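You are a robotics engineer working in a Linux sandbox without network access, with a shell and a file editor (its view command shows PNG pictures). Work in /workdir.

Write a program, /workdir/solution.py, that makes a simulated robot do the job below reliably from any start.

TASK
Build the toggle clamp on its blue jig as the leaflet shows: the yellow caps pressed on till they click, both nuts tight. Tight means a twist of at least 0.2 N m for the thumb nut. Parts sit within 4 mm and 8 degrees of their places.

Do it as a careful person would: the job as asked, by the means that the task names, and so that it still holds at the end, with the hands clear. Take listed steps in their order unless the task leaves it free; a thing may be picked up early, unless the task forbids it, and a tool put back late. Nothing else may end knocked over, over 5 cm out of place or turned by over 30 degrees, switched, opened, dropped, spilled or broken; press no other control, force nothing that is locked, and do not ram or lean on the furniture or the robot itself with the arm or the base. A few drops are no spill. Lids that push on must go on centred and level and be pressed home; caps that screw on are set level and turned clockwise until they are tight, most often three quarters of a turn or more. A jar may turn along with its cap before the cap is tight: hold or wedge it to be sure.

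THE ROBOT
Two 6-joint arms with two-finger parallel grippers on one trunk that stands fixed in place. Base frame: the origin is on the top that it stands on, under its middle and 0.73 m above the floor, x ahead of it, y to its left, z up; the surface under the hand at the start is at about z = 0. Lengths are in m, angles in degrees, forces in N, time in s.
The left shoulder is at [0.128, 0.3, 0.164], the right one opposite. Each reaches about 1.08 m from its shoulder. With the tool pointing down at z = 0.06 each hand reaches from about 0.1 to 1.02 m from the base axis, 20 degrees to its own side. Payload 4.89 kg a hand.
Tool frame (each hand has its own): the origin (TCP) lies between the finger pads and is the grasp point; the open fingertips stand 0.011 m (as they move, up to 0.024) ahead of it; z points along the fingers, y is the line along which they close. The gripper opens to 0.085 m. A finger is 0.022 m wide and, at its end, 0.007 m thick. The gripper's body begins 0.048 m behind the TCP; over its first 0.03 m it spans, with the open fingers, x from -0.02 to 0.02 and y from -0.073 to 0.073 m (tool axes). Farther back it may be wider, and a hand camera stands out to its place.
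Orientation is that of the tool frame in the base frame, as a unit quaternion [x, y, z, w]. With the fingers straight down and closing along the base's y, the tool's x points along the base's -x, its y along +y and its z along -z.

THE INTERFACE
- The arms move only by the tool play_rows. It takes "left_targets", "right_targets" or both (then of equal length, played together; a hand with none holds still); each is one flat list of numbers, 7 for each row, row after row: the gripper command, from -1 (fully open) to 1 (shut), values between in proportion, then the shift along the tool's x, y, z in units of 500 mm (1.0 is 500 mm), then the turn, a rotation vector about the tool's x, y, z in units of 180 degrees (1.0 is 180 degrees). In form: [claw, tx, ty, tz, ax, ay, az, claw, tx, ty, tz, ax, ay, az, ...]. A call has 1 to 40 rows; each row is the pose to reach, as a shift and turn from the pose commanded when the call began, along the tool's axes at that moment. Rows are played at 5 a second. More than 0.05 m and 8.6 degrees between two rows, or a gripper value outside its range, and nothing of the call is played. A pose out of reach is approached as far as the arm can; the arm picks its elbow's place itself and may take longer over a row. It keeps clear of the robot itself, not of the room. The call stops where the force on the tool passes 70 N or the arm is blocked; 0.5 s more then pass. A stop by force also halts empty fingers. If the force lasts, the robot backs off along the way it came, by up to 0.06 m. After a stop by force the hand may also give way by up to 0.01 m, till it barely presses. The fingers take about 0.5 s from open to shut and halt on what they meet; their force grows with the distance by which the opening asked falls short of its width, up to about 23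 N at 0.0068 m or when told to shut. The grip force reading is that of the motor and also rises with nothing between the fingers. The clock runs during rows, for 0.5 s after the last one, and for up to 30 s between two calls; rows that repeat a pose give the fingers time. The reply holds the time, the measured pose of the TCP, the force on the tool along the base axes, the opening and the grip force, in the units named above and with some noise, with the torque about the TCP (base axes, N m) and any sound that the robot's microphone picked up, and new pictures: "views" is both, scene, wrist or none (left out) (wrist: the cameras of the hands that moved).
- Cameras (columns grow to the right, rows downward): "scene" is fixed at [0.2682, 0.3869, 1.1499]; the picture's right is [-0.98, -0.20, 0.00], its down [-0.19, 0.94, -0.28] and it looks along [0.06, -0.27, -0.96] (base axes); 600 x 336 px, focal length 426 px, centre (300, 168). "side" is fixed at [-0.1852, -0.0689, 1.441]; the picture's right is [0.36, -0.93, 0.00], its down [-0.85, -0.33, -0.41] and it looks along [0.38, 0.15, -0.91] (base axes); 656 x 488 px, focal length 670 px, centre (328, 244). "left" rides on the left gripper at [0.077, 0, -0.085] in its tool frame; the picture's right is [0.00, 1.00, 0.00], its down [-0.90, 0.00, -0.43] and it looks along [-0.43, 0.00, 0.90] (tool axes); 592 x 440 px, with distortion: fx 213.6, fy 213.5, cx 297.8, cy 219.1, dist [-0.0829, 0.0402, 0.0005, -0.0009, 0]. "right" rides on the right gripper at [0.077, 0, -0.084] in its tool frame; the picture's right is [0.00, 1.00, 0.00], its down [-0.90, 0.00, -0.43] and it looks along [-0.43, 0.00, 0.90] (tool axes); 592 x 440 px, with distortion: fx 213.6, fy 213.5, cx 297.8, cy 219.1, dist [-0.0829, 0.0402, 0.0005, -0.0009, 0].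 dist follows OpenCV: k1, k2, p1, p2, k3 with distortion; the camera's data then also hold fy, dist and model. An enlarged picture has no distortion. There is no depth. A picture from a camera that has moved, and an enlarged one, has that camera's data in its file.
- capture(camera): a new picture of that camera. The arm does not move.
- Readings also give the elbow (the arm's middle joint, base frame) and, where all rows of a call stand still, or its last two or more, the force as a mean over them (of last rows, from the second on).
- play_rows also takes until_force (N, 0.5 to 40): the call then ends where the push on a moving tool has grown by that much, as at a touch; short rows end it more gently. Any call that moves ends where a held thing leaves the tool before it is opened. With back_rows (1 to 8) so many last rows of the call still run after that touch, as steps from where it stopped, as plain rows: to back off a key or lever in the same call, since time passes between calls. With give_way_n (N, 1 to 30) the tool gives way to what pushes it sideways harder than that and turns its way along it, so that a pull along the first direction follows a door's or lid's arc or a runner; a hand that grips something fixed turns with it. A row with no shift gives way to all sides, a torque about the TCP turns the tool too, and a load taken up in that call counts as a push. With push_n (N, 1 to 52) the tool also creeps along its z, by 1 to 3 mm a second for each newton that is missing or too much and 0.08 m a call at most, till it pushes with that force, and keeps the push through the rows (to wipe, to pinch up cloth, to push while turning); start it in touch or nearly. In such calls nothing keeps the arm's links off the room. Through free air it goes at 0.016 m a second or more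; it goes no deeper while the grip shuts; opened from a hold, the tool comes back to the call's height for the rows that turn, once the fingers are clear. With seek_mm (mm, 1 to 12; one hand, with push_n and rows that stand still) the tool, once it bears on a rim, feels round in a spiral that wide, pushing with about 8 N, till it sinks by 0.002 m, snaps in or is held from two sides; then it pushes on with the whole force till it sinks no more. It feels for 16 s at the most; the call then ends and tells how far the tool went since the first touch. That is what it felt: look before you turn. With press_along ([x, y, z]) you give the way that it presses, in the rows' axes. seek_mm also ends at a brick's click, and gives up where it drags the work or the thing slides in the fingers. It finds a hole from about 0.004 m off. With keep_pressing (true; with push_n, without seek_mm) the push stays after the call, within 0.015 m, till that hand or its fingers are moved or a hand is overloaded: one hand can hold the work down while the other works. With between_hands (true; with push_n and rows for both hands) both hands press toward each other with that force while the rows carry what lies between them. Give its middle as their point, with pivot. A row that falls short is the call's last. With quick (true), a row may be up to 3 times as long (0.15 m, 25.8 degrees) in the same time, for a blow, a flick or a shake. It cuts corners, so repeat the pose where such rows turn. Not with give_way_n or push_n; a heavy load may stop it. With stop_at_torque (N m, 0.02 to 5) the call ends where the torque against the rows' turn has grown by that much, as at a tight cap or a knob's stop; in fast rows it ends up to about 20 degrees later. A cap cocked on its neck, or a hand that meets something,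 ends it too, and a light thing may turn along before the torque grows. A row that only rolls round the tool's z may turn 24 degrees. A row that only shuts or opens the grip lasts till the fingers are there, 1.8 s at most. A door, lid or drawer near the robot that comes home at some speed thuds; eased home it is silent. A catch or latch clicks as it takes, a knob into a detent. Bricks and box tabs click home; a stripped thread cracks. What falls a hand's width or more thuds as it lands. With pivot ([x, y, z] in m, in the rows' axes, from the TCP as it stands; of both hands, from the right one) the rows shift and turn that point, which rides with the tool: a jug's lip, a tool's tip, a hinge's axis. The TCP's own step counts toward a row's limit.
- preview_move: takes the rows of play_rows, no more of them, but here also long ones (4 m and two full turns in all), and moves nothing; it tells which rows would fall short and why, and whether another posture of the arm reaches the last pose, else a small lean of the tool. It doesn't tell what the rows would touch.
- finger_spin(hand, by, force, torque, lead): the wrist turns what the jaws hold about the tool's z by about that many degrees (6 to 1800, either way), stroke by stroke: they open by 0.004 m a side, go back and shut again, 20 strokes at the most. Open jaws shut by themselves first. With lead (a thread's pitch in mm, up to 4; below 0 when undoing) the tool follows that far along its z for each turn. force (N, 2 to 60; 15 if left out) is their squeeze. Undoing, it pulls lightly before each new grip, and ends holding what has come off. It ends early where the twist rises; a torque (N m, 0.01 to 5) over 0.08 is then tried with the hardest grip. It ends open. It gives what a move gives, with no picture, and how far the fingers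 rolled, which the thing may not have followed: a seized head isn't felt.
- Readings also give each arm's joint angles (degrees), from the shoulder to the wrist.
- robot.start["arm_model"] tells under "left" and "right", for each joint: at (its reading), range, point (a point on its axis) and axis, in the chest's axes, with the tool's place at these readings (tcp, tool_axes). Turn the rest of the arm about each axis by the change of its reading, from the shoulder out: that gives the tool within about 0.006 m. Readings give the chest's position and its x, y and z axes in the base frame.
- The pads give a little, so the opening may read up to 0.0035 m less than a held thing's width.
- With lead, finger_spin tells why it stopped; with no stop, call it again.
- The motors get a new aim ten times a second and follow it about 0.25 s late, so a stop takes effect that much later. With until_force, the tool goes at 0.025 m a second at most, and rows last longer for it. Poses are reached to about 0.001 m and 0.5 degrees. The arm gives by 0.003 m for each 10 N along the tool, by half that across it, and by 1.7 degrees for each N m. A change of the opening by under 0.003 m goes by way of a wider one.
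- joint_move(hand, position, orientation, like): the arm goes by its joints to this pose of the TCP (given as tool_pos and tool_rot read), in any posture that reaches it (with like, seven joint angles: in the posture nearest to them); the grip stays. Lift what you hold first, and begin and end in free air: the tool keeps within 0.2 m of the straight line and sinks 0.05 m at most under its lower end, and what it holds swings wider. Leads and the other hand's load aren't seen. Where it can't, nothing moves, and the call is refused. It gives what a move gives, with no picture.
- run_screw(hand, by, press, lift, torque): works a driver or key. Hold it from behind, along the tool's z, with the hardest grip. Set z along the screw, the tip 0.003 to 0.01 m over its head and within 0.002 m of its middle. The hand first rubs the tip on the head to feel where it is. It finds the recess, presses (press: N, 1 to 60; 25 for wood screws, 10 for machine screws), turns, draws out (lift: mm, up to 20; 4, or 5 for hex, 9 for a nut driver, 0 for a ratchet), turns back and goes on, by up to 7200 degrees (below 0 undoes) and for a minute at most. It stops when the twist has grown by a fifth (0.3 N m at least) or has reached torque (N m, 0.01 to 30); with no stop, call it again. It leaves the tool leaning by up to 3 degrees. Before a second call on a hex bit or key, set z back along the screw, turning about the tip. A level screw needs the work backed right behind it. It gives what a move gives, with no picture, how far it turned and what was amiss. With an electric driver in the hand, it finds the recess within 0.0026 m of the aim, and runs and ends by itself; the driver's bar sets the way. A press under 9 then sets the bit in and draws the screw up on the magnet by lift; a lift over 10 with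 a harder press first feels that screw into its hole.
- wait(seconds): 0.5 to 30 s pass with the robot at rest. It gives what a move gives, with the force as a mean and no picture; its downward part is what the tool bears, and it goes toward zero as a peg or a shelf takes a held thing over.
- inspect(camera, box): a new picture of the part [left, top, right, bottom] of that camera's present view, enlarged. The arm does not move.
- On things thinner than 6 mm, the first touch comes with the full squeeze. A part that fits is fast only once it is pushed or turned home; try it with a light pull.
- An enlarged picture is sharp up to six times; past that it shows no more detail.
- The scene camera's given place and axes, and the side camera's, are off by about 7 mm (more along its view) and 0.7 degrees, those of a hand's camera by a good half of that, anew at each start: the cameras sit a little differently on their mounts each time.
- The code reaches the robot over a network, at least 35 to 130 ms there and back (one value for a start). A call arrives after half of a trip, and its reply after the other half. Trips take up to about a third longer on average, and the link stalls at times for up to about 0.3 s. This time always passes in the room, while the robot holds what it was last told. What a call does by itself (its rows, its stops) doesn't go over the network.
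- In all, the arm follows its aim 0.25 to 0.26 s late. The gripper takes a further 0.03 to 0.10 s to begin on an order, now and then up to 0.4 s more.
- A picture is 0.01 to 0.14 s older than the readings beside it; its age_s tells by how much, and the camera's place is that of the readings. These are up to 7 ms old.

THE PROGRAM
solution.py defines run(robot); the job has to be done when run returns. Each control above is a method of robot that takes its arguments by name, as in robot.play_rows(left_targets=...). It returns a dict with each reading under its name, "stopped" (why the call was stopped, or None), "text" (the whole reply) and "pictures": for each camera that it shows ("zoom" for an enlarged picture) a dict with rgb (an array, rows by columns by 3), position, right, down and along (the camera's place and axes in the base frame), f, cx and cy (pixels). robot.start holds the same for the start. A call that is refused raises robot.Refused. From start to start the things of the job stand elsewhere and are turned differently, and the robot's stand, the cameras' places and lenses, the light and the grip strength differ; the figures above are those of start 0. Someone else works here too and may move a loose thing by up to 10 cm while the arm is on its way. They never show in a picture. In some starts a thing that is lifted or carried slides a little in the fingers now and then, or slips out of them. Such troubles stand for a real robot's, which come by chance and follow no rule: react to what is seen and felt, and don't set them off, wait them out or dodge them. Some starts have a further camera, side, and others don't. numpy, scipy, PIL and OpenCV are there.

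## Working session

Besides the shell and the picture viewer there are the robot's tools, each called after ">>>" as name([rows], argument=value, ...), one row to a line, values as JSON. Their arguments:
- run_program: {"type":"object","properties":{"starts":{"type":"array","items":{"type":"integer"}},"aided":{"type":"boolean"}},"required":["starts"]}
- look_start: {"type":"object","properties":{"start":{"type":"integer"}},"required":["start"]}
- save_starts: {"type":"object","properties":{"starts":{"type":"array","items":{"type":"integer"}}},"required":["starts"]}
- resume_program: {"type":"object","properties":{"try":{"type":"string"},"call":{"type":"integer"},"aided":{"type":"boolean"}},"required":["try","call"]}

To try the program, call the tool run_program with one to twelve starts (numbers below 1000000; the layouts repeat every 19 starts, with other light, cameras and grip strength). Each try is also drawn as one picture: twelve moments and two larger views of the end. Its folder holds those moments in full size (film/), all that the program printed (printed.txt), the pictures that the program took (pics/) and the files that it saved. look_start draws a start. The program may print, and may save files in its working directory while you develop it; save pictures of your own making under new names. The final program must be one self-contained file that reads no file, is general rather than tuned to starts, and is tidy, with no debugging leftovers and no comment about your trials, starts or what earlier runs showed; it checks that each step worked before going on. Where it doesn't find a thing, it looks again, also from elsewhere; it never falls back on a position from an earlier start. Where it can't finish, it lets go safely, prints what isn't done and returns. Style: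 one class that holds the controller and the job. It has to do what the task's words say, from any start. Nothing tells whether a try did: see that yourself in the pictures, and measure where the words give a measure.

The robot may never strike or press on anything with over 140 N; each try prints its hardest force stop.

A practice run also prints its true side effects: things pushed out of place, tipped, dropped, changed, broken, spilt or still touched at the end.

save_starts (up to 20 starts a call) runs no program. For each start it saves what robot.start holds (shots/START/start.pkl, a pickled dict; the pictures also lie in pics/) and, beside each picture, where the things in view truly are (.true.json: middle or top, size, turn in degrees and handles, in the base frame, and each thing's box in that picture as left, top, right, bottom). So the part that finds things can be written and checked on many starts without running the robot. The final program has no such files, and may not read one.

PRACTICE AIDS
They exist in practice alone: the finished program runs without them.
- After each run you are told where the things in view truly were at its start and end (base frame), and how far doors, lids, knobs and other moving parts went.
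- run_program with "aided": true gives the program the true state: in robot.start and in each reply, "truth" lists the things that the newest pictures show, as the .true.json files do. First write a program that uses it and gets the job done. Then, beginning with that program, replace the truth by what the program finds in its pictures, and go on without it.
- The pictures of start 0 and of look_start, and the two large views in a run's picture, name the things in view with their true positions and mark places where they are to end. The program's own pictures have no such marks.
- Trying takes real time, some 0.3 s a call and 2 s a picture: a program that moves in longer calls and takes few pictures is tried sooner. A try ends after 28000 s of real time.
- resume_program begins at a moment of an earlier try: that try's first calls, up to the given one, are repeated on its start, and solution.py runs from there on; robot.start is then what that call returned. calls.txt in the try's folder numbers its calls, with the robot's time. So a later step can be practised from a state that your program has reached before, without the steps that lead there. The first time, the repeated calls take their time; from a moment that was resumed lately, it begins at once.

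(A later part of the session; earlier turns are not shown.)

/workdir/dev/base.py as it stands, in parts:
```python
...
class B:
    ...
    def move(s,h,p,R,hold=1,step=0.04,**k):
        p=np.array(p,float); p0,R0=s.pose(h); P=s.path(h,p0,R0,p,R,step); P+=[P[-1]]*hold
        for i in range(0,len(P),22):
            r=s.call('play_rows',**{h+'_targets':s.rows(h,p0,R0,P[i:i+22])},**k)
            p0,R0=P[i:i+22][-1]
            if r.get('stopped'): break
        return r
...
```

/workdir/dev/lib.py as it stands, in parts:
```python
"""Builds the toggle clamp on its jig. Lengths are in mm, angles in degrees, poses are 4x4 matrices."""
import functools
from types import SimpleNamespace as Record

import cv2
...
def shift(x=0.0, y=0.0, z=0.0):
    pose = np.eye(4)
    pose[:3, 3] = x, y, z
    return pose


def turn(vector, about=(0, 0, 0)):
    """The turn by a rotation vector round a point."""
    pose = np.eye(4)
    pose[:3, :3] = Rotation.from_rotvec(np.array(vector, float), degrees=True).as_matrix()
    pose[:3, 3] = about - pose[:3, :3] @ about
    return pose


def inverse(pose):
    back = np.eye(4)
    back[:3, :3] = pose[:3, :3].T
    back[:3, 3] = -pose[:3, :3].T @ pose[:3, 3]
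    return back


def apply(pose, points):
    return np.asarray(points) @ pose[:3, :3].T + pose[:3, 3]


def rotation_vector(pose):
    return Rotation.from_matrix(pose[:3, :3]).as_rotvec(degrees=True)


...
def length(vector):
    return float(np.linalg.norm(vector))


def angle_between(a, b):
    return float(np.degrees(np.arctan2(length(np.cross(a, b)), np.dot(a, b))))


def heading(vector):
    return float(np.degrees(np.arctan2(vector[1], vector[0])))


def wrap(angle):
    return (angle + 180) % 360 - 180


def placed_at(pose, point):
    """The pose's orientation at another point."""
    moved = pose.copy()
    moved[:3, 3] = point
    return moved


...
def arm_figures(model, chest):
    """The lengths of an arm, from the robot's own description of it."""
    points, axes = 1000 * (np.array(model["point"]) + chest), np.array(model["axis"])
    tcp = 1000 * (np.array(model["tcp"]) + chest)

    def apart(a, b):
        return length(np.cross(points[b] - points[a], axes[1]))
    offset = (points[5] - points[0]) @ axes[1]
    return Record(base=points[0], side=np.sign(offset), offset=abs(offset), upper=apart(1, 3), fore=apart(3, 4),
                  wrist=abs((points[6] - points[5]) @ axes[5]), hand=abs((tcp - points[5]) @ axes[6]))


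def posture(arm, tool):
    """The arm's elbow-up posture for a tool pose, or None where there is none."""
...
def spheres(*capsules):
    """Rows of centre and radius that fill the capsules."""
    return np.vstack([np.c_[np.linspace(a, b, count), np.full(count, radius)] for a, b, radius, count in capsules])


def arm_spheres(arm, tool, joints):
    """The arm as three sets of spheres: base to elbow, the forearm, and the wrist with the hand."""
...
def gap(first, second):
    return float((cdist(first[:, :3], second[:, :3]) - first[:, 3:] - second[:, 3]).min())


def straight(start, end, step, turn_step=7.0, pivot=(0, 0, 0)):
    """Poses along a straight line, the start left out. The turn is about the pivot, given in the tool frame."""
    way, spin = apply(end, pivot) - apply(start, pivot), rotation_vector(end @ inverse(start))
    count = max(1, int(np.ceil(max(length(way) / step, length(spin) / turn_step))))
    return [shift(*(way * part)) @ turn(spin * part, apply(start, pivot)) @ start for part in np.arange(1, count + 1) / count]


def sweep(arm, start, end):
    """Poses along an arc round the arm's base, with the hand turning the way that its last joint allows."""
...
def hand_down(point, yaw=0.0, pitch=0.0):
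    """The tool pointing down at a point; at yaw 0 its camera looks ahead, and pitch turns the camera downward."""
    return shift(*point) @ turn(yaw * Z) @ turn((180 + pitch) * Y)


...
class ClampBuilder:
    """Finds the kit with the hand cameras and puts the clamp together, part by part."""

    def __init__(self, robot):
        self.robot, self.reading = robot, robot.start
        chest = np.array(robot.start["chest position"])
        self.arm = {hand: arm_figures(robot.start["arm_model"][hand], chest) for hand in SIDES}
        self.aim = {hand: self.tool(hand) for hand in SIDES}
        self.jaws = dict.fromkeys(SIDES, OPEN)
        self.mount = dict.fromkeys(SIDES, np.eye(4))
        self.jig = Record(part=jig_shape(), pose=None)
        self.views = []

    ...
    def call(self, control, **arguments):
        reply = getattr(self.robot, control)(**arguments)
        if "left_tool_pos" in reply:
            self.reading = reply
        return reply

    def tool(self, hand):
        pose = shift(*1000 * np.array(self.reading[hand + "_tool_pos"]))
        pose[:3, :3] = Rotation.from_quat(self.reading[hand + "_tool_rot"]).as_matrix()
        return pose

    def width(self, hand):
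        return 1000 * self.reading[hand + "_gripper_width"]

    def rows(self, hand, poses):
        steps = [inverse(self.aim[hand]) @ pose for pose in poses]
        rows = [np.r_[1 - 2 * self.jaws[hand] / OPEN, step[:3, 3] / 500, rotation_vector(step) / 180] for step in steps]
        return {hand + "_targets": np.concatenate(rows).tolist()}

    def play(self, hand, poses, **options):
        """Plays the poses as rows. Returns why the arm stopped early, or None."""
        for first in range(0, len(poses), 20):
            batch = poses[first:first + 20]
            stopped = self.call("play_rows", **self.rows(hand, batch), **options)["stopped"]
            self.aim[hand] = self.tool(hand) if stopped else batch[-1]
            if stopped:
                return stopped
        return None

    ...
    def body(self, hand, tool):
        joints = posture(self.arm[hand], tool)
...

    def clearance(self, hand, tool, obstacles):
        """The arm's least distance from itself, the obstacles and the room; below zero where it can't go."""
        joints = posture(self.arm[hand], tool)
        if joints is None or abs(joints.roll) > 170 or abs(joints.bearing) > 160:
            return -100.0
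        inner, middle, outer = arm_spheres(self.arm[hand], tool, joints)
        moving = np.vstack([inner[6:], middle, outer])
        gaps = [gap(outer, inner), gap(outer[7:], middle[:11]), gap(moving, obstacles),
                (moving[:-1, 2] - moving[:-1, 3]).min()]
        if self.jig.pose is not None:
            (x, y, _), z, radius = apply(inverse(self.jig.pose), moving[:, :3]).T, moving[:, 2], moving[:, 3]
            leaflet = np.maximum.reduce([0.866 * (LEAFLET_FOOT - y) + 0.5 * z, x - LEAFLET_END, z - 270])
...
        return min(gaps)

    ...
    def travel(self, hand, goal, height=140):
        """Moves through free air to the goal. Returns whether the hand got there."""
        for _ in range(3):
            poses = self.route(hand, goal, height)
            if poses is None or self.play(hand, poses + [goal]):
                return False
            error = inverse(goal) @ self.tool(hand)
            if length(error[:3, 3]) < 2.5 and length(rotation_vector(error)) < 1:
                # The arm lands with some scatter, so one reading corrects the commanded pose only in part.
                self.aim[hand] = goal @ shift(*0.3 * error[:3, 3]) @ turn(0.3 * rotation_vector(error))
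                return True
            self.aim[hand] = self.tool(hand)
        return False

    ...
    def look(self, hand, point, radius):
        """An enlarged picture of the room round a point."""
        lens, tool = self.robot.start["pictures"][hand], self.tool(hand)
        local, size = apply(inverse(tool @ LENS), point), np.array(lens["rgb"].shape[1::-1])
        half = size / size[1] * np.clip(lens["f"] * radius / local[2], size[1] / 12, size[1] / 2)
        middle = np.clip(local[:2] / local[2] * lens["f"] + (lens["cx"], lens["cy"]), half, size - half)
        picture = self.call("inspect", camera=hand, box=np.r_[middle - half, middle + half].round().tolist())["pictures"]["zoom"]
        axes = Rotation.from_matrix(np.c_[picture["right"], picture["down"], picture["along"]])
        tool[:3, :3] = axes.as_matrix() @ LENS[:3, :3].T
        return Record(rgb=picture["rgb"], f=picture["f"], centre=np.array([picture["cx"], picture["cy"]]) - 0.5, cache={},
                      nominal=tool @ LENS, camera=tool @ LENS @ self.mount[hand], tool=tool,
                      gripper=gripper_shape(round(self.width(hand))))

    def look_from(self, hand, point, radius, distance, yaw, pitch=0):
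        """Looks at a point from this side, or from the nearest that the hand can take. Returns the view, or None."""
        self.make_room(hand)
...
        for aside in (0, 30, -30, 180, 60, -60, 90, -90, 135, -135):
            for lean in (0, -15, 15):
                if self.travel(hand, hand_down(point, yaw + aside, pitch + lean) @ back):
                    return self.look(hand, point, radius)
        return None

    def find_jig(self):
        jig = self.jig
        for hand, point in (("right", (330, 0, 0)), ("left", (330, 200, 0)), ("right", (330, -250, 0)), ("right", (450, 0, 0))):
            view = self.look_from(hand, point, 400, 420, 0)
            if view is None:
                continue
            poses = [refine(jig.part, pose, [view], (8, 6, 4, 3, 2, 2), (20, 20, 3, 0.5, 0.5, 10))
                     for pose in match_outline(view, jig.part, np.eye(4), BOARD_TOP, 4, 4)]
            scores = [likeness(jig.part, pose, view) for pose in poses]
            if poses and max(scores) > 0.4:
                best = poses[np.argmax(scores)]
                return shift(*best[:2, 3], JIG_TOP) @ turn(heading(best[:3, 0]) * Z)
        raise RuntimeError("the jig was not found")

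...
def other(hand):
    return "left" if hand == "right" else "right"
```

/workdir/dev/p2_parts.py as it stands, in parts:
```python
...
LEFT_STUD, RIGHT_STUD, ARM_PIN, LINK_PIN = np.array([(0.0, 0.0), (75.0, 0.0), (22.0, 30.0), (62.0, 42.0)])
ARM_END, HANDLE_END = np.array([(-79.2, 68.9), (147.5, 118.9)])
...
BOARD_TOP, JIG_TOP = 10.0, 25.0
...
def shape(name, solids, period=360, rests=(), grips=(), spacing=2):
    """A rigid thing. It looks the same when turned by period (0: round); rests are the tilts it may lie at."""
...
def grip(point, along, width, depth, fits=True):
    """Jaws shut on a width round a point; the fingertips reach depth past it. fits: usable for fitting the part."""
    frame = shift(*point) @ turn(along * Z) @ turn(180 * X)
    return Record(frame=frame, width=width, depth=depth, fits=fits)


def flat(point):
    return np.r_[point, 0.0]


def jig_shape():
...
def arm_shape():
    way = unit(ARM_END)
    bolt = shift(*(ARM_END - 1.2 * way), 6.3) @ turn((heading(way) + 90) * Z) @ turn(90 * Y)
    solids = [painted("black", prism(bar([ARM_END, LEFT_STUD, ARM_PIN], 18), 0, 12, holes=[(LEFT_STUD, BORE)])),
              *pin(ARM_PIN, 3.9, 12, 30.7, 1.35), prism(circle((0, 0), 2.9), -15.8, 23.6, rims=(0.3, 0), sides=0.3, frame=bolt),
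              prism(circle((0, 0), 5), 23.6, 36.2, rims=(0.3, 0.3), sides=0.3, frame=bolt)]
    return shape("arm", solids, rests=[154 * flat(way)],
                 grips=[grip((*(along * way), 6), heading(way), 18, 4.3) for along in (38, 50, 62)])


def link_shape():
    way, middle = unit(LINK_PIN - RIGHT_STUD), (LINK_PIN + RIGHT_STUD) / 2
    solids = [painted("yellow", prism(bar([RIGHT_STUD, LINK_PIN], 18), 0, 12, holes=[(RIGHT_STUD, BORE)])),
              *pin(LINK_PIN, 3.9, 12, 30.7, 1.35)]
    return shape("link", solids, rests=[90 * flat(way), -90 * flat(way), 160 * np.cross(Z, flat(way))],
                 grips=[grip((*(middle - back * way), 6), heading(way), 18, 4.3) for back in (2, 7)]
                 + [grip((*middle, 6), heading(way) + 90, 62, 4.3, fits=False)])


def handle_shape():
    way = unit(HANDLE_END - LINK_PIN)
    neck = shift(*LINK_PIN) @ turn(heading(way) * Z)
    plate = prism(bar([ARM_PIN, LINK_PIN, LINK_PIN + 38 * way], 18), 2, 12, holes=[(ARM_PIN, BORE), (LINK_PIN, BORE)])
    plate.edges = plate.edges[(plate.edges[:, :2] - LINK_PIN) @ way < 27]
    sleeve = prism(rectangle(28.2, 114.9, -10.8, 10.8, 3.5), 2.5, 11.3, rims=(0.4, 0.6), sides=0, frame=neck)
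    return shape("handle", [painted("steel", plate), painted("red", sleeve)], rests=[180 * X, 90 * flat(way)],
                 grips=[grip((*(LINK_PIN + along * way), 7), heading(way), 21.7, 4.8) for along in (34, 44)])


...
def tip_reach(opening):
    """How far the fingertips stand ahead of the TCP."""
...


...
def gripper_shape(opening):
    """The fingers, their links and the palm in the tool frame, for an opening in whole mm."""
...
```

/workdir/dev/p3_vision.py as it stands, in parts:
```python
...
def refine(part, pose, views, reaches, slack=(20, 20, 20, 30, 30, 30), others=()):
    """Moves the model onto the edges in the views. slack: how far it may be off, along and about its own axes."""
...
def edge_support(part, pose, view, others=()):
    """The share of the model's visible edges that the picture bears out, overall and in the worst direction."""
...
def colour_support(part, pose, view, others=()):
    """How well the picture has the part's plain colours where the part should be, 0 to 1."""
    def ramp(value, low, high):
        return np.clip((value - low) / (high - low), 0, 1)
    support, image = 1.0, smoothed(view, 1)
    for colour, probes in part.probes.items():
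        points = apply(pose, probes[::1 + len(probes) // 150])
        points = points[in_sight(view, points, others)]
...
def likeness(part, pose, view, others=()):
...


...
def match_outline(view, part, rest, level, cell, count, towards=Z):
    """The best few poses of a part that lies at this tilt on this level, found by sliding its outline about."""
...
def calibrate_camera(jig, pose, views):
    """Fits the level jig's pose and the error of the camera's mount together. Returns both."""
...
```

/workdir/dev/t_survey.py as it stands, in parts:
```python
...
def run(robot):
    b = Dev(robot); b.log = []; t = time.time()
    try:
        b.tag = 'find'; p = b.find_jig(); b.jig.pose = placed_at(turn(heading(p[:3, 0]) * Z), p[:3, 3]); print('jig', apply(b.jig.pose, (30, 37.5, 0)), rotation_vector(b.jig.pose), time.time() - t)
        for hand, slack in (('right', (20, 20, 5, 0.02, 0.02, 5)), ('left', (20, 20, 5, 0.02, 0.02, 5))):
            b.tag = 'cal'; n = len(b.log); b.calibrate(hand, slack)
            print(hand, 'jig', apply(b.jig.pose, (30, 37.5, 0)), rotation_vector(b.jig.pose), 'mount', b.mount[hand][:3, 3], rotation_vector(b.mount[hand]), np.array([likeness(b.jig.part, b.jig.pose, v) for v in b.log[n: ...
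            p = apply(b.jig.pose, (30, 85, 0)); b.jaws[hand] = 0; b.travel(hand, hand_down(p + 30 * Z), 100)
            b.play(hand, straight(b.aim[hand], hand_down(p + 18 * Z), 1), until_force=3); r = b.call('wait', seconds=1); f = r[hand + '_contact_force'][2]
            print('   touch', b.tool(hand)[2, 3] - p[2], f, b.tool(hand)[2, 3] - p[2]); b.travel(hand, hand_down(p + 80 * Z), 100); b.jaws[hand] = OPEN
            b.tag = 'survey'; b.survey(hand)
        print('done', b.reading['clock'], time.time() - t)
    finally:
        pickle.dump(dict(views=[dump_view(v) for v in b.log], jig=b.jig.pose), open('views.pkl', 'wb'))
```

```bash
cd /workdir; python3 - <<'E'
s=open('dev/p4_reach.py').read()
s+='''

def hand_gap(points, width, opening):
    """The least distance from points in the tool frame to a hand that shuts from an opening to a width."""
    tip, half = tip_reach(width), opening / 2
    boxes = [(-11, 11, width / 2, half + 7, tip), (-8, 8, width / 2, half + 13.5, tip - 6),
             (-20, 20, 0, max(half + 31, 62), tip - 38), (-75, 104, 0, 30, -66), (-46, 46, 0, 46, -72)]
    x, y, z = points[:, 0], np.abs(points[:, 1]), points[:, 2]
    return min(np.maximum.reduce([x0 - x, x - x1, y0 - y, y - y1, z - end]).min(initial=50) for x0, x1, y0, y1, end in boxes)


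def alike(part, pose):
    """The poses in which the part looks the same."""
    return [pose @ turn(angle * Z, part.centre) for angle in range(0, 360, part.period or 30)]


def apart(part, first, second):
    """How far the part has to move at most from one pose to the other."""
    if part.period == 0:
        axis = part.centre + part.radius * np.array([Z, -Z])
        return np.linalg.norm(apply(first, axis) - apply(second, axis), axis=1).max()
    points = part.points[::20]
    return min(np.linalg.norm(apply(first, points) - apply(pose, points), axis=1).max() for pose in alike(part, second))


def holds(part, fitting):
    """The ways to hold a part, the handiest first. Each has the part's pose in the tool frame."""
    ways = []
    for (rank, grip), flip, pitch, slide, shy in itertools.product(
            enumerate(part.grips), (0, 180) if part.period else (0,), range(-30, 31, 15) if fitting else range(-180, 180, 15),
            (0, 7, -7), (0, 2, 3.5)):
        if grip.fits or not fitting:
            tool = grip.frame @ turn(flip * Z) @ turn(pitch * Y) @ shift(slide, 0, grip.depth - shy - tip_reach(grip.width))
            cost = rank + flip / 120 + fitting * abs(pitch) / 4 + abs(slide) / 2.5 + shy ** 2 / 1.5
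            ways.append(Record(held=inverse(tool), width=grip.width, cost=cost))
    return sorted(ways, key=lambda way: way.cost)
'''
open('dev/p4_reach.py','w').write(s)
s=open('dev/p1_geom.py').read()
s=s.replace("import functools\n","import functools\nimport itertools\n")
s=s.replace('''def placed_at(''','''def ramp(value, low, high):
    return np.clip((value - low) / (high - low), 0, 1)


def placed_at(''')
open('dev/p1_geom.py','w').write(s)
s=open('dev/p3_vision.py').read()
s=s.replace('''    def ramp(value, low, high):
        return np.clip((value - low) / (high - low), 0, 1)
''','')
open('dev/p3_vision.py','w').write(s)
s=open('dev/p2_parts.py').read()
s=s.replace("grip((*(along * way), 6), heading(way), 18, 4.3) for along in (38, 50, 62)","grip((*(along * way), 6), heading(-way), 18, 4.3) for along in (38, 50, 62)")
s=s.replace("grip((*(middle - back * way), 6), heading(way), 18, 4.3)","grip((*(middle - back * way), 6), heading(-way), 18, 4.3)")
s=s.replace("grip((*(LINK_PIN + along * way), 7), heading(way), 21.7, 4.8)","grip((*(LINK_PIN + along * way), 7), heading(-way), 21.7, 4.8)")
s=s.replace('"""Jaws shut on a width round a point; the fingertips reach depth past it. fits: usable for fitting the part."""','"""Jaws shut on a width round a point, camera along a heading, tips depth past it. fits: good for fitting."""')
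open('dev/p2_parts.py','w').write(s)
s=open('dev/p4_reach.py').read()
s=s.replace('''    def apart(a, b):
        return length(np.cross(points[b] - points[a], axes[1]))''','''    def span(a, b):
        return length(np.cross(points[b] - points[a], axes[1]))''').replace("upper=apart(1, 3), fore=apart(3, 4)","upper=span(1, 3), fore=span(3, 4)")
open('dev/p4_reach.py','w').write(s)
E
cat > dev/p5_job.py <<'E'


# ---------------------------------------------------------------- the job

SIDES = {"left": 1, "right": -1}
OTHER = {"left": "right", "right": "left"}
OPEN = 85
MARGIN = 6.0
HOVER = 55
LENS = shift(77, 0, -85) @ turn(-25.5 * Y) @ turn(90 * Z)
POLE = spheres(((0, 0, 0), (0, 0, 40), 50, 2), ((0, 0, 70), (-90, 0, 780), 40, 18), ((-90, -70, 840), (-90, 70, 840), 70, 3))

# The workplace in the jig's frame: raised flats as middle, half size and height, then the walls and the leaflet.
FLATS = [((30, 60.5), (380, 160), BOARD_TOP), ((30, 37.4), (134.4, 96.9), JIG_TOP)]
SIDE_WALL, BACK_WALL, LEAFLET_END, LEAFLET_FOOT = -595, 437, -40, 237

# The leaflet's steps: the part, its height over the jig, how far above that it first meets its pins, and what locates it.
STEPS = [("foot", foot_shape, 0, 9, [("jig", LEFT_STUD), ("jig", RIGHT_STUD)]),
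         ("arm", arm_shape, 5, 40, [("foot", LEFT_STUD), ("jig", 0.8 * ARM_END)]),
         ("link", link_shape, 5, 40, [("foot", RIGHT_STUD), ("jig", LINK_PIN)]),
         ("handle", handle_shape, 15, 19, [("arm", ARM_PIN), ("link", LINK_PIN)]),
         ("left cap", cap_shape, 27, 9, [("arm", ARM_PIN)]),
         ("right cap", cap_shape, 27, 9, [("link", LINK_PIN)]),
         ("strap", strap_shape, 17, 28, [("foot", LEFT_STUD), ("foot", RIGHT_STUD)]),
         ("left nut", nut_shape, 33.5, 11.5, [("foot", LEFT_STUD)]),
         ("right nut", nut_shape, 33.5, 11.5, [("foot", RIGHT_STUD)])]


class ClampBuilder:
    """Finds the kit with the hand cameras and puts the clamp together, part by part."""

    def __init__(self, robot):
        self.robot, self.reading = robot, robot.start
        chest = np.array(robot.start["chest position"])
        self.arm = {hand: arm_figures(robot.start["arm_model"][hand], chest) for hand in SIDES}
        self.aim = {hand: self.tool(hand) for hand in SIDES}
        self.jaws = dict.fromkeys(SIDES, OPEN)
        self.mount = dict.fromkeys(SIDES, np.eye(4))
        self.hand, self.load = "right", None
        self.jig = Record(name="jig", part=jig_shape(), pose=None, fitted=True)
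        shapes = {make: make() for _, make, *_ in STEPS}
        self.things = [Record(name=name, part=shapes[make], level=level, rise=rise, anchors=anchors, pose=None, fitted=False)
                       for name, make, level, rise, anchors in STEPS]
        self.named = {thing.name: thing for thing in [self.jig, *self.things]}
        self.mirages = []

    # ------------------------------------------------------------ moving

    def call(self, control, **arguments):
        reply = getattr(self.robot, control)(**arguments)
        if "left_tool_pos" in reply:
            self.reading = reply
        return reply

    def tool(self, hand=None):
        hand = hand or self.hand
        pose = shift(*1000 * np.array(self.reading[hand + "_tool_pos"]))
        pose[:3, :3] = Rotation.from_quat(self.reading[hand + "_tool_rot"]).as_matrix()
        return pose

    def width(self):
        return 1000 * self.reading[self.hand + "_gripper_width"]

    def force(self):
        return np.array(self.reading.get(self.hand + "_mean force", self.reading[self.hand + "_contact_force"]))

    def play(self, poses, **options):
        """Plays the poses as rows. Returns why the arm stopped early, or None."""
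        hand = self.hand
        for first in range(0, len(poses), 20):
            batch = poses[first:first + 20]
            steps = [inverse(self.aim[hand]) @ pose for pose in batch]
            rows = [np.r_[1 - 2 * self.jaws[hand] / OPEN, step[:3, 3] / 500, rotation_vector(step) / 180] for step in steps]
            stopped = self.call("play_rows", **{hand + "_targets": np.concatenate(rows).tolist()}, **options)["stopped"]
            if stopped and "row's line" in stopped:
                line = [pose for a, b in zip([self.aim[hand], *batch], batch) for pose in [a, *straight(a, b, 0.1)]]
                self.aim[hand] = min(line, key=lambda pose: length((pose - self.tool())[:3, 3]))
            else:
                self.aim[hand] = self.tool() if stopped else batch[-1]
            if stopped:
                return stopped
        return None

    def set_jaws(self, opening):
        self.jaws[self.hand] = opening
        self.play([self.aim[self.hand]])

    def parking(self, hand):
        return hand_down(self.arm[hand].base + (320, -135 * SIDES[hand], 440))

    def obstacles(self, hand, tool):
        """The pole and an arm, as spheres."""
        joints = posture(self.arm[hand], tool)
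        return POLE if joints is None else np.vstack([POLE, *arm_spheres(self.arm[hand], tool, joints)])

    def clearance(self, hand, tool, obstacles):
        """The arm's least distance from itself, the obstacles and the room; below zero where it can't go."""
        joints = posture(self.arm[hand], tool)
        if joints is None or abs(joints.roll) > 170 or abs(joints.bearing) > 160:
            return -100.0
        inner, middle, outer = arm_spheres(self.arm[hand], tool, joints)
        moving = np.vstack([inner[6:], middle, outer])
        gaps = [gap(outer, inner), gap(outer[7:], middle[:11]), gap(moving, obstacles), (moving[:-1, 2] - moving[:-1, 3]).min()]
        if self.load:
            carried = apply(tool @ self.load.held, self.load.thing.part.points[::60])
            gaps.append(gap(np.c_[carried, np.zeros(len(carried))], np.vstack([inner, obstacles])))
        if self.jig.pose is not None:
            (x, y, _), z, radius = apply(inverse(self.jig.pose), moving[:, :3]).T, moving[:, 2], moving[:, 3]
            leaflet = np.maximum.reduce([0.866 * (LEAFLET_FOOT - y) + 0.5 * z, x - LEAFLET_END, z - 270])
            gaps += [(np.minimum(x - SIDE_WALL, BACK_WALL - y) - radius).min() - 3, (leaflet - radius)[:-1].min()]
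        return min(gaps)

    def safe_height(self, tool):
        """The height at which a hand turned like this, and what it holds, pass over everything on the bench."""
        lowest = (gripper_shape(round(self.width())).points @ tool[2, :3]).min()
        if self.load:
            lowest = min(lowest, (apply(self.load.held, self.load.thing.part.points) @ tool[2, :3]).min())
        tops = [apply(pose, part.points)[:, 2].max() for part, pose in self.bodies()]
        return max([58.0, *tops]) + 12 - lowest

    def route(self, goal):
        """Poses that lead over the things on the bench to the goal with the arm clear, or None."""
        hand, arm, start = self.hand, self.arm[self.hand], self.aim[self.hand]
        obstacles = self.obstacles(OTHER[hand], self.aim[OTHER[hand]])
        if self.clearance(hand, goal, obstacles) < MARGIN / 2:
            return None
        least = min(MARGIN / 2, self.clearance(hand, start, obstacles)) - 1
        height = max(self.safe_height(start), self.safe_height(goal))
        raised = [placed_at(pose, (*pose[:2, 3], max(pose[2, 3], height))) for pose in (start, goal)]
        hubs = [hand_down(arm.base + (x, -y * SIDES[hand], z), yaw)
                for x, y, z in ((330, 230, 0), (380, 120, 160), (300, 380, 60)) for yaw in (0, 90, -90)]
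        for stops in [[]] + [[hub] for hub in hubs]:
            stops = [raised[0], *stops, raised[1]]
            poses = straight(start, raised[0], 30) + raised[:1] if start[2, 3] < height else []
            poses += [pose for a, b in zip(stops, stops[1:]) for pose in sweep(arm, a, b)]
            poses += raised[1:] + straight(raised[1], goal, 30) if goal[2, 3] < height else []
            if all(self.clearance(hand, pose, obstacles) > least for pose in poses):
                return poses
        return None

    def travel(self, goal):
        """Moves through free air to the goal. Returns whether the hand got there."""
        for _ in range(3):
            poses = self.route(goal)
            if poses is None or self.play(poses + [goal]):
                return False
            error = inverse(goal) @ self.tool()
            if length(error[:3, 3]) < 2.5 and length(rotation_vector(error)) < 1:
                # The arm lands with some scatter, so one reading corrects the commanded pose only in part.
                self.aim[self.hand] = goal @ shift(*0.3 * error[:3, 3]) @ turn(0.3 * rotation_vector(error))
                return True
            self.aim[self.hand] = self.tool()
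        return False

    def glide(self, goal, step=10.0, **options):
        """A short straight move. Returns why the arm stopped early, or None."""
        return self.play(straight(self.aim[self.hand], goal, step), **options)

    def park(self):
        goal = self.parking(self.hand)
        return length((self.aim[self.hand] - goal)[:3, 3]) < 20 or self.travel(goal)

    def use(self, hand):
        """Makes this the working hand, with the other one parked."""
        self.hand = OTHER[hand]
        if not self.park():
            raise RuntimeError(f"the {self.hand} arm could not be parked")
        self.hand = hand

    # ------------------------------------------------------------ the bench

    def ground(self, points, grow=0.0):
        """The height of the table, the board or the jig under the points."""
        local = apply(inverse(self.jig.pose), points)[:, :2]
        return np.max([top * (np.abs(local - middle) < np.add(half, grow)).all(1) for middle, half, top in FLATS], axis=0)

    def bodies(self, but=None):
        """The shape and pose of each thing that is known to lie on the bench."""
        return [(thing.part, thing.pose) for thing in self.named.values() if thing.pose is not None and thing is not but]

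    def surroundings(self, point, but):
        """Points on the ground and on the other things round a point."""
        grid = np.c_[np.mgrid[-150:151:3, -150:151:3].reshape(2, -1).T + point[:2], np.zeros(101 ** 2)]
        grid[:, 2] = self.ground(grid, 2.5)
        things = np.vstack([apply(pose, part.points) for part, pose in self.bodies(but)])
        things = things[(things[:, 2] > self.ground(things) + 1) & (np.abs(things - point) < 150).all(1)]
        return Record(ground=grid, things=things)

    def overlaps(self, part, pose, bodies):
        """Whether the part would take up the room of one of the bodies."""
        points = apply(pose, part.points[::1 + len(part.points) // 200])
        near = [apply(place, body.points[::3]) for body, place in bodies if body is not self.jig.part
                and length(apply(place, body.centre) - apply(pose, part.centre)) < body.radius + part.radius]
        return bool(near) and (cdist(points, np.vstack(near)).min(1) < 5).mean() > 0.35

    def seat(self, thing):
        """Where the part belongs, by the parts that locate it."""
        found = np.array([apply(self.named[host].pose, flat(point)) for host, point in thing.anchors])
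        drawn = np.array([flat(point) for _, point in thing.anchors]) * (len(found) > 1)
        yaw = heading(found[-1] - found[0]) - heading(drawn[-1] - drawn[0])
        return shift(*found.mean(0)[:2], JIG_TOP + thing.level) @ turn(yaw * Z) @ shift(*-drawn.mean(0))

    # ------------------------------------------------------------ looking

    def look(self, point, radius):
        """An enlarged picture of the room round a point."""
        lens, tool = self.robot.start["pictures"][self.hand], self.tool()
        local, size = apply(inverse(tool @ LENS), point), np.array(lens["rgb"].shape[1::-1])
        half = size / size[1] * np.clip(lens["f"] * radius / local[2], size[1] / 12, size[1] / 2)
        middle = np.clip(local[:2] / local[2] * lens["f"] + (lens["cx"], lens["cy"]), half, size - half)
        box = np.r_[middle - half, middle + half].round().tolist()
        picture = self.call("inspect", camera=self.hand, box=box)["pictures"]["zoom"]
        axes = Rotation.from_matrix(np.c_[picture["right"], picture["down"], picture["along"]])
        tool[:3, :3] = axes.as_matrix() @ LENS[:3, :3].T
        return Record(rgb=picture["rgb"], f=picture["f"], centre=np.array([picture["cx"], picture["cy"]]) - 0.5, cache={},
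                      nominal=tool @ LENS, camera=tool @ LENS @ self.mount[self.hand], tool=tool,
                      gripper=gripper_shape(round(self.width())))

    def look_from(self, point, radius, distance, yaw, pitch=0):
        """Looks at a point from this side, or from the nearest that the hand can take. Returns the view, or None."""
        back = shift(0.18 * distance - LENS[0, 3], 0, -distance - LENS[2, 3])
        for aside, lean in itertools.product((0, 30, -30, 180, 60, -60, 90, -90, 135, -135), (0, -15, 15)):
            if self.travel(hand_down(point, yaw + aside, pitch + lean) @ back):
                return self.look(point, radius)
        return None

    def find_jig(self):
        jig = self.jig.part
        for hand, point in (("right", (330, 0, 0)), ("left", (330, 200, 0)), ("right", (330, -250, 0)), ("right", (450, 0, 0))):
            self.use(hand)
            view = self.look_from(point, 400, 420, 0)
            poses = [refine(jig, pose, [view], (8, 6, 4, 3, 2, 2), (20, 20, 3, 0.5, 0.5, 10))
                     for pose in (match_outline(view, jig, np.eye(4), BOARD_TOP, 4, 4) if view else [])]
            for pose in sorted(poses, key=lambda pose: -likeness(jig, pose, view))[:1]:
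                if likeness(jig, pose, view) > 0.4:
                    return shift(*pose[:2, 3], JIG_TOP) @ turn(heading(pose[:3, 0]) * Z)
        raise RuntimeError("the jig was not found")

    def survey(self, nudge=(0, 0)):
        """Views of the working hand's side of the bench."""
        side, ahead = SIDES[self.hand], heading(self.jig.pose[:3, 1])
        points = [apply(self.jig.pose, (30 - side * out + nudge[0], 35 + nudge[1], -20)) for out in (30, 190, 350)]
        views = [self.look_from(point, 215, 370, ahead + 90 * side) for point in points]
        return [view for view in views if view]

    def calibrate(self, far_views):
        """Learns how the working hand's camera sits on its mount, from views of the jig."""
        jig, ahead = self.jig, heading(self.jig.pose[:3, 1])
        views = [self.look_from(apply(jig.pose, (x, y, 0)), 90, 195, ahead + yaw * SIDES[self.hand], pitch)
                 for x, y, yaw, pitch in ((30, 50, 140, -10), (-10, 30, 60, 12), (30, 20, 0, -25), (70, 50, -70, 12))]
        views = [view for view in views if view]
        if len(views) >= 3:
            jig.pose, self.mount[self.hand] = calibrate_camera(jig.part, jig.pose, views + far_views)
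        if len(views) < 3 or min(edge_support(jig.part, jig.pose, view) for view in views) < 0.4:
            raise RuntimeError(f"the {self.hand} camera's views of the jig don't agree")

    def sightings(self, part, view, rests, cell):
        """Rough poses at which the view seems to show the part, each set on the ground."""
        poses = []
        for rest in rests:
            for pose in match_outline(view, part, rest, BOARD_TOP / 2, cell, 3):
                points, way = apply(pose, part.points), view.camera[:3, 3] - apply(pose, part.centre)
                lift = np.median(self.ground(points)) - points[:, 2].min()
                poses.append(shift(*way / way[2] * lift) @ pose)
        return poses

    def credit(self, thing, pose, views):
        """How well the views bear out this pose of a loose part, and whether the part could lie like that."""
        part, others = thing.part, [(other.part, other.pose) for other in self.things if other.fitted]
        if self.overlaps(part, pose, self.bodies(thing)):
            return 0.0
        points = apply(pose, part.points)
        sunk = max(0.0, (self.ground(points, -3) - points[:, 2]).max())
        afloat = max(0.0, (points[:, 2] - self.ground(points, 3)).min()) * (self.ground(points).max() < JIG_TOP)
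        doubt = 1 + ((sunk + afloat) / (12 if len(views) == 1 else 5)) ** 2
        return np.mean([likeness(part, pose, view, others) for view in views]) / doubt

    def search(self, thing, views):
        """The likeliest pose of a loose part in wide views, or None."""
        part, best, best_score = thing.part, None, 0.35
        for rests in (part.rests[:1], part.rests[1:]):
            for view in views if best_score < 0.62 else []:
                key = part.name, rests[0].tobytes()
                if key not in view.cache:
                    view.cache[key] = [refine(part, pose, [view], (4, 3, 2, 1.5, 1, 1), (10, 10, 3, 10, 10, 10))
                                       for pose in self.sightings(part, view, rests, 2.5)]
                for pose in view.cache[key]:
                    refuted = sum(seen is part and length(apply(pose, part.centre) - at) < 25 for seen, at in self.mirages)
                    score = self.credit(thing, pose, [view]) * 0.7 ** refuted
                    if score > best_score:
                        best, best_score = pose, score
        return best

    def take_stock(self, views):
        """Finds all loose parts anew, the large ones first."""
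        loose = [thing for thing in self.things if not thing.fitted]
        for thing in loose:
            thing.pose = None
        for thing in sorted(loose, key=lambda thing: ("handle", "foot", "arm", "link", "nut", "cap", "strap").index(thing.part.name)):
            thing.pose = self.search(thing, views)

    def best_fit(self, thing, poses, views):
        """Fits a loose part from each of the poses and from their look-alikes. Returns the best pose and its credit."""
        part, others = thing.part, [(other.part, other.pose) for other in self.things if other.fitted]

        def best_of(starts):
            fits = [refine(part, pose, views, (5, 4, 3, 2, 1.5, 1, 0.7, 0.5), (10, 10, 5, 15, 15, 15), others) for pose in starts]
            return max(((pose, self.credit(thing, pose, views)) for pose in fits), key=lambda fit: fit[1])
        pose, _ = best_of(poses)
        middle = apply(pose, part.centre)
        turns = [0 * Z, 180 * Z, 180 * pose[:3, 0], 12 * X, -12 * X, 12 * Y, -12 * Y]
        return best_of([turn(vector, middle) @ pose for vector in turns])

    def examine(self, thing):
        """Looks closely at where a loose part was last seen. Returns the view if the part is there."""
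        part, middle = thing.part, apply(thing.pose, thing.part.centre)
        plan = self.plan(thing)
        nearest = min(SIDES, key=lambda hand: abs(length((middle - self.arm[hand].base)[:2]) - 450) - 150 * (hand == self.hand))
        self.use(plan.hand if plan else nearest)
        yaw = heading(-plan.pick[:3, 0]) if plan else 0
        now = heading(-self.aim[self.hand][:3, 0])
        view = self.look_from(middle, part.radius + 35, 170 + part.radius, yaw + np.copysign(100, wrap(now - yaw)), -12)
        if view is None:
            return None
        pose, score = self.best_fit(thing, [thing.pose], [view])
        if score < 0.7:
            pose, score = self.best_fit(thing, [pose, *self.sightings(part, view, part.rests, 1.5)], [view])
        if score < 0.42:
            self.mirages.append((part, middle))
            return None
        thing.pose = pose
        return view

    def locate(self, thing):
        """Finds a loose part: where it was, then round there, then all over the bench. Returns a close view of it."""
        for attempt in range(5):
            if attempt == 1 and thing.pose is not None:
                view = self.look_from(apply(thing.pose, thing.part.centre), 190, 330, heading(-self.aim[self.hand][:3, 0]))
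                thing.pose = self.search(thing, [view] if view else [])
            elif attempt:
                views = []
                for hand in (self.hand, OTHER[self.hand]):
                    self.use(hand)
                    views += self.survey([(0, 0), (0, 0), (70, -70), (-70, 50)][attempt - 1])
                self.take_stock(views)
            view = self.examine(thing) if thing.pose is not None else None
            if view:
                return view
        raise RuntimeError(f"the {thing.name} was not found")

    # ------------------------------------------------------------ planning

    def hand_cost(self, hand, tool, width, around):
        """How awkward it is to have the hand there with its jaws round this width; infinite where it can't be."""
        lean = angle_between(tool[:3, 2], -Z)
        if lean > 58:
            return np.inf
        obstacles = self.obstacles(OTHER[hand], self.parking(OTHER[hand]))
        room = min(self.clearance(hand, pose, obstacles) for pose in (tool, tool @ shift(z=-HOVER), shift(z=90) @ tool))
        if room < MARGIN:
            return np.inf
        floor, things = (hand_gap(apply(inverse(tool), points), width, width + 7) for points in (around.ground, around.things))
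        if min(floor, things) < 0.8:
            return np.inf
        return lean / 10 + max(0, 30 - room) / 6 + max(0, 5 - things)

    def handiest(self, hand, part, pose, way, around):
        """The best tool pose for holding a part at this pose in this way, and its cost."""
        tools = [variant @ inverse(way.held) for variant in alike(part, pose)]
        costs = [self.hand_cost(hand, tool, way.width, around) + abs(wrap(heading(-tool[:3, 0]) - heading(-self.aim[hand][:3, 0]))) / 200
                 for tool in tools]
        return tools[np.argmin(costs)], min(costs)

    def plan(self, thing):
        """The best way to pick a part up so that the same hand can fit it, or None."""
        part, seat = thing.part, self.seat(thing)
        here, there = (self.surroundings(apply(pose, part.centre), thing) for pose in (thing.pose, seat))
        best = Record(cost=np.inf)
        for way, hand in itertools.product(holds(part, True), SIDES):
            cost = way.cost + 2 * (hand != self.hand)
            if cost < best.cost:
                pick, picking = self.handiest(hand, part, thing.pose, way, here)
                cost += picking
            if cost < best.cost:
                cost += self.handiest(hand, part, seat, way, there)[1]
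            if cost < best.cost:
                best = Record(cost=cost, hand=hand, pick=pick, width=way.width, fits=True)
        return best if np.isfinite(best.cost) else None

    # ------------------------------------------------------------ handling

    def holding(self):
        return self.load is not None and abs(self.width() - self.load.width + 1) < 4

    def pick(self, thing):
        """Finds a loose part and lifts it. Returns the plan that it followed if the hand holds the part, else None."""
        part, views = thing.part, [self.locate(thing)]
        for _ in range(3):
            plan = self.plan(thing)
            if plan is None:
                raise RuntimeError(f"there is no way to take hold of the {thing.name}")
            self.use(plan.hand)
            if not self.travel(plan.pick @ shift(z=-HOVER)):
                return None
            views.append(self.look(apply(thing.pose, part.centre), part.radius + 12))
            expected, (pose, score) = thing.pose, self.best_fit(thing, [thing.pose], views)
            if min(score, self.credit(thing, pose, views[-1:])) < 0.38:
                return None
            thing.pose = pose
            plan = self.plan(thing)
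            if plan and plan.hand == self.hand and apart(part, expected, pose) < 8:
                break
        else:
            return None
        return plan if self.grasp(thing, plan) else None

    def grasp(self, thing, plan):
        above = plan.pick @ shift(z=-HOVER)
        if length(rotation_vector(inverse(self.aim[self.hand]) @ above)) > 20 and not self.travel(above):
            return False
        around = self.surroundings(plan.pick[:3, 3], thing)
        points = apply(inverse(plan.pick), np.vstack([around.ground, around.things]))
        self.jaws[self.hand] = min(OPEN, plan.width + next((spare for spare in (18, 14, 10)
                                                            if hand_gap(points, plan.width, plan.width + spare) > 0.8), 7))
        self.glide(above)
        near = plan.pick @ shift(z=-18)
        self.play(straight(above, near, 10) + straight(near, plan.pick, 2), until_force=4)
        if length((self.aim[self.hand] - plan.pick)[:3, 3]) < 2.5:
            self.set_jaws(0)
            self.load = Record(thing=thing, width=plan.width, held=inverse(self.tool()) @ thing.pose)
            self.load.held[1, 3] -= apply(self.load.held, apply(inverse(thing.pose), plan.pick[:3, 3]))[1]
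            if self.holding():
                thing.pose = None
                return True
        self.release(plan.width + 14)
        return False

    def release(self, opening):
        """Opens the jaws a little and draws the hand away."""
        self.load = None
        self.set_jaws(min(OPEN, opening))
        self.glide(shift(z=45) @ self.aim[self.hand])
        self.jaws[self.hand] = OPEN
        self.glide(shift(z=15) @ self.aim[self.hand])

    def check_load(self):
        """Measures how the part lies in the hand. Returns whether it was seen there."""
        load, part, others = self.load, self.load.thing.part, self.bodies()
        view = self.look(apply(self.tool() @ load.held, part.centre), part.radius + 8)

        def fitted(slip):
            pose = view.tool @ slip @ load.held
            for reaches in ((3, 2, 1.5), (1, 0.7, 0.5)):
                pose = refine(part, pose, [view], reaches, (1, 1, 1, 2, 2, 2), others)
            return pose, likeness(part, pose, view, others)
        pose, score = fitted(np.eye(4))
        if score < 0.6:
            slips = [shift(x, 0, z) @ turn(pitch * Y, (0, 0, 18))
                     for x, z, pitch in itertools.product((0, -5, 5), (0, 5), (0, -10, 10, -22, 22))]
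            slid, slid_score = max(map(fitted, slips), key=lambda fit: fit[1])
            if slid_score > score + 0.08:
                pose, score = slid, slid_score
        if score > 0.3:
            load.held = inverse(view.tool) @ pose
        return score > 0.3

    def fit(self, thing):
        """Carries the held part to its seat and lowers it there. Returns whether it went home."""
        part, seat, load = thing.part, self.seat(thing), self.load
        around = self.surroundings(apply(seat, part.centre), thing)
        goal, cost = self.handiest(self.hand, part, seat, load, around)
        up = shift(z=thing.rise + 7)
        if not (np.isfinite(cost) and self.travel(up @ goal) and self.holding() and self.check_load()):
            return False
        goal = min((variant @ inverse(load.held) for variant in alike(part, seat)),
                   key=lambda tool: length(rotation_vector(inverse(goal) @ tool)))
        self.glide(up @ goal)
        return self.insert(thing, goal)

    def insert(self, thing, goal):
        heights = np.r_[thing.rise + 3, np.arange(thing.rise + 1, thing.rise - 6, -1), np.arange(thing.rise - 6, 3, -2.5), np.arange(3, -2.1, -1)]
        stopped = self.play([shift(z=z) @ goal for z in heights], until_force=8)
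        print(thing.name, "short", round(self.tool()[2, 3] - goal[2, 3], 2), self.force(), (self.tool() - goal)[:2, 3], stopped)
        return self.tool()[2, 3] - goal[2, 3] < 1.5

    def verify(self, thing):
        """Whether the part is seen sitting in its seat."""
        part, seat, others = thing.part, self.seat(thing), self.bodies(thing)
        view = self.look(apply(seat, part.centre), part.radius + 8)
        pose = refine(part, seat, [view], (3, 2, 1.5, 1, 0.7, 0.5), (3, 3, 3, 3, 3, 3), others)
        score = likeness(part, pose, view, others)
        print("  verify", round(score, 2), round(apart(part, pose, seat), 2), (inverse(seat) @ pose)[:3, 3], rotation_vector(inverse(seat) @ pose))
        thing.pose = pose
        if score > 0.4 and apart(part, pose, seat) < 2.5:
            thing.pose = refine(part, seat, [view], (1.5, 1, 0.7, 0.5), (1, 1, 0.01, 0.01, 0.01, 1), others)
            thing.fitted = True
        return thing.fitted

    def build(self, thing):
        for _ in range(3):
            if self.pick(thing):
                self.fit(thing)
                self.release(self.load.width + 8)
                if self.verify(thing):
                    return
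        raise RuntimeError(f"the {thing.name} could not be fitted")

    def prepare(self):
        self.jig.pose, views = self.find_jig(), []
        for hand in (self.hand, OTHER[self.hand]):
            self.use(hand)
            far_views = self.survey()
            self.calibrate(far_views)
            views += far_views
        self.take_stock(views)
E
cat > dev/t_dev.py <<'E'


import pickle, time, builtins, os
np.set_printoptions(suppress=True, precision=2, linewidth=200)
_log = open('log.txt', 'w')
def print(*a):
    builtins.print(*a, file=_log, flush=True)
def pstr(part, pose):
    return 'None' if pose is None else f"{apply(pose, part.centre).round(1)} y{heading(pose[:3, 0]):.1f} t{angle_between(pose[:3, 2], Z):.1f}"
class Dev(ClampBuilder):
    def __init__(self, robot):
        super().__init__(robot); self.log = []; self.n = 0; self.states = {}
    def look(self, point, radius):
        import sys
        v = super().look(point, radius); v.opening = round(self.width()); v.hand = self.hand
        f = sys._getframe(1); f = f.f_back if f.f_code.co_name == 'look_from' else f
        v.tag = f.f_code.co_name; v.call = self.n; v.index = len(self.log); v.fits = []
        v.state = {t.name: t.pose for t in self.named.values()}; v.held = self.load and (self.load.thing.name, self.load.held)
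        self.log.append(v); return v
    def call(self, control, **k):
        r = super().call(control, **k); self.n += 1
        if r.get('stopped'): print(f'   [{self.n}] STOP', control, r['stopped'][:110])
        for line in r.get('text', '').split('\n'):
            if 'sound' in line or 'heard' in line: print(f'   [{self.n}] SOUND', line)
        return r
    def travel(self, goal):
        n = self.n; ok = super().travel(goal)
        if not ok and self.n > n: print('   travel failed', self.hand, goal[:3, 3], heading(-goal[:3, 0]), self.tool()[:3, 3], self.reading['text'][-200:])
        return ok
    def best_fit(self, thing, poses, views):
        p, s = super().best_fit(thing, poses, views); views[-1].fits.append((thing.name, p))
        print(f'   [{self.n}] fit v{views[-1].index} {views[-1].tag}', thing.name, len(poses), pstr(thing.part, p), f'{s:.2f}', np.array([likeness(thing.part, p, v) for v in views]))
        return p, s
    def take_stock(self, views):
        super().take_stock(views)
        print('stock', '; '.join(f'{t.name} {pstr(t.part, t.pose)}' for t in self.things if not t.fitted))
    def grasp(self, thing, plan):
        ok = super().grasp(thing, plan)
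        print(f'   [{self.n}] grasp', thing.name, self.hand, f'cost {plan.cost:.1f} yaw {heading(-plan.pick[:3, 0]):.0f} lean {angle_between(plan.pick[:3, 2], -Z):.0f} w {self.width():.1f}', ok)
        return ok
    def check_load(self):
        h = self.load.held; ok = super().check_load(); v = self.log[-1]; part = self.load.thing.part
        v.fits.append((self.load.thing.name, v.tool @ self.load.held))
        print(f'   [{self.n}] load v{v.index}', ok, f'{likeness(part, v.tool @ self.load.held, v, self.bodies()):.2f}', apply(self.load.held, part.centre) - apply(h, part.centre), rotation_vector(self.load.held @ inverse(h)), f'w {self.width():.1f}')
        return ok
    def verify(self, thing):
        ok = super().verify(thing); self.log[-1].fits.append((thing.name, thing.pose))
        print(f'   [{self.n}] verified v{self.log[-1].index}', thing.name, ok); return ok
    def snapshot(self):
        self.states[self.n] = dict(aim=dict(self.aim), jaws=dict(self.jaws), mount=dict(self.mount), hand=self.hand, things={t.name: (t.pose, t.fitted) for t in self.named.values()})
    def restore(self, st):
        self.aim, self.jaws, self.mount, self.hand = st['aim'], st['jaws'], st['mount'], st['hand']
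        for n, (p, f) in st['things'].items(): self.named[n].pose, self.named[n].fitted = p, f
    def build(self, thing):
        self.snapshot(); print(f'[{self.n}] t={self.reading["clock"]} real={time.time() - T0:.0f} == {thing.name}'); super().build(thing)
    def dump(self):
        keys = 'f centre nominal camera tool opening hand tag call index fits state held'.split()
        pickle.dump(dict(views=[dict(rgb=cv2.imencode('.png', v.rgb)[1], **{k: getattr(v, k) for k in keys}) for v in self.log], jig=self.jig.pose, states=self.states), open('views.pkl', 'wb'))
T0 = time.time()
E
cat > dev/t_a.py <<'E'
def run(robot):
    b = Dev(robot)
    try:
        b.prepare()
        for t in b.things[:4]: b.build(t)
    except RuntimeError as e: print('FAILED', e)
    finally: b.snapshot(); print('end', b.n); b.dump()
E
cat > dev/build.sh <<'E'
#!/bin/sh
cd /workdir
cat dev/p1_geom.py dev/p2_parts.py dev/p3_vision.py dev/p4_reach.py dev/p5_job.py > dev/lib.py
cat dev/lib.py "$@" > solution.py
python3 -c "import ast;ast.parse(open('/workdir/solution.py').read())"
E
dev/build.sh dev/t_dev.py dev/t_a.py
cd dev; cat > o_plan.py <<'E'
from off import *
for s in map(int,sys.argv[1:]):
    d=load(f'../tmp/survey{s}.pkl'); b=ClampBuilder(Record(start=pickle.load(open(f'../shots/{s}/start.pkl','rb')))); b.jig.pose=d['jig']
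    t0=time.time(); b.take_stock([v for v in d['views'] if v.tag=='survey']); print(s,'stock',round(time.time()-t0))
    for t in b.things:
        t0=time.time(); p=b.plan(t) if t.pose is not None else None
        print('  ',t.name,t.pose is not None and (apply(t.pose,t.part.centre).round(),round(angle_between(t.pose[:3,2],Z))),p and (p.hand,round(p.cost,1),round(heading(-p.pick[:3,0])),round(angle_between(p.pick[:3,2],-Z))),f'{time.time()-t0:.1f}s')
        t.pose=b.seat(t); t.fitted=True
E
python3 o_plan.py 0 1
```

```text
0 stock 25
   foot (array([296., 332.,  32.]), 2) ('right', 1.5, 53, 2) 0.1s
   arm (array([551., 134.,  18.]), 6) None 3.8s
   link (array([185., 391.,  14.]), 2) None 1.1s
   handle (array([ 426., -275.,   16.]), 0) ('right', 1.0, -139, 0) 0.1s
   left cap (array([220., 167.,  15.]), 1) ('right', np.float64(4.0), 0, 1) 0.9s
   right cap (array([168.,  97.,   5.]), 0) ('right', np.float64(4.0), 0, 0) 0.9s
   strap (array([557.,  14.,  10.]), 7) ('right', np.float64(4.5), 48, 7) 0.4s
   left nut (array([ 420., -169.,   17.]), 1) ('right', np.float64(1.6), 0, 1) 0.3s
   right nut (array([ 235., -194.,   17.]), 2) ('right', np.float64(1.7), 0, 2) 0.4s
1 stock 19
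   foot (array([179., 134.,  27.]), 7) ('right', 2.2, 120, 7) 0.1s
   arm (array([322., 388.,  23.]), 1) ('right', 3.6, 11, 1) 0.2s
   link (array([303., 259.,  25.]), 1) ('right', np.float64(6.4), -41, 1) 0.5s
   handle (array([ 534., -250.,   15.]), 1) ('right', 3.3, -53, 1) 0.1s
   left cap (array([481.,  35.,  15.]), 0) ('right', np.float64(4.0), 0, 0) 1.0s
   right cap (array([ 438., -204.,   15.]), 1) ('right', np.float64(4.1), 0, 1) 1.0s
   strap (array([ 394., -180.,   18.]), 8) ('right', np.float64(3.9), 90, 8) 0.4s
   left nut (array([502., -95.,  17.]), 6) ('right', np.float64(2.4), 60, 6) 0.6s
   right nut (array([ 331., -322.,    6.]), 19) ('right', 5.0, -90, 19) 1.6s
```

```bash
cd /workdir/dev; python3 - <<'E'
from off import *
s=0
d=load(f'../tmp/survey{s}.pkl'); b=ClampBuilder(Record(start=pickle.load(open(f'../shots/{s}/start.pkl','rb')))); b.jig.pose=d['jig']
t=b.named['link']; t.pose=b.search(t,[v for v in d['views'] if v.tag=='survey'][4:])
print(t.pose)
here=b.surroundings(apply(t.pose,t.part.centre),t)
for w in holds(t.part,True)[:8]:
    tool=t.pose@inverse(w.held); j=posture(b.arm['right'],tool)
    inner,middle,outer=arm_spheres(b.arm['right'],tool,j); ob=b.obstacles('left',b.parking('left'))
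    mv=np.vstack([inner[6:],middle,outer]); D=cdist(mv[:,:3],ob[:,:3])-mv[:,3:]-ob[:,3]; i,k=np.unravel_index(D.argmin(),D.shape)
    print(w.cost,round(heading(-tool[:3,0])),round(j.roll),[round(b.clearance('right',p,ob)) for p in (tool,shift(z=90)@tool)],mv[i],ob[k],hand_gap(apply(inverse(tool),here.ground),18,25))
E
```

```text
[[  0.53   0.85   0.02 131.  ]
 [ -0.85   0.53  -0.04 438.11]
 [ -0.04   0.     1.     2.02]
 [  0.     0.     0.     1.  ]]
0.0 49 22 [-15, -4] [ 26.82 -50.37 419.47  62.  ] [-42.35   0.   404.12  40.  ] -0.05815152977628557
1.0 49 22 [-14, -3] [ 25.08 -53.02 423.04  62.  ] [-42.35   0.   404.12  40.  ] -0.10247495753797864
1.5 -131 -158 [-15, -4] [ 26.82 -50.37 419.47  62.  ] [-42.35   0.   404.12  40.  ] -0.05815152977628202
2.5 -131 -158 [-14, -3] [ 25.08 -53.02 423.04  62.  ] [-42.35   0.   404.12  40.  ] -0.10247495753797864
2.6666666666666665 49 22 [-15, -4] [ 26.66 -50.92 420.25  62.  ] [-42.35   0.   404.12  40.  ] 1.8331998065993318
2.8 49 22 [-14, -4] [ 24.39 -54.08 424.44  62.  ] [-42.35   0.   404.12  40.  ] -0.10247495753797864
2.8 49 22 [-16, -5] [ 29.27 -46.65 414.31  62.  ] [-42.35   0.   404.12  40.  ] 0.03049532574710767
3.6666666666666665 49 22 [-14, -3] [ 24.92 -53.59 423.82  62.  ] [-42.35   0.   404.12  40.  ] 1.7888763788376387
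```

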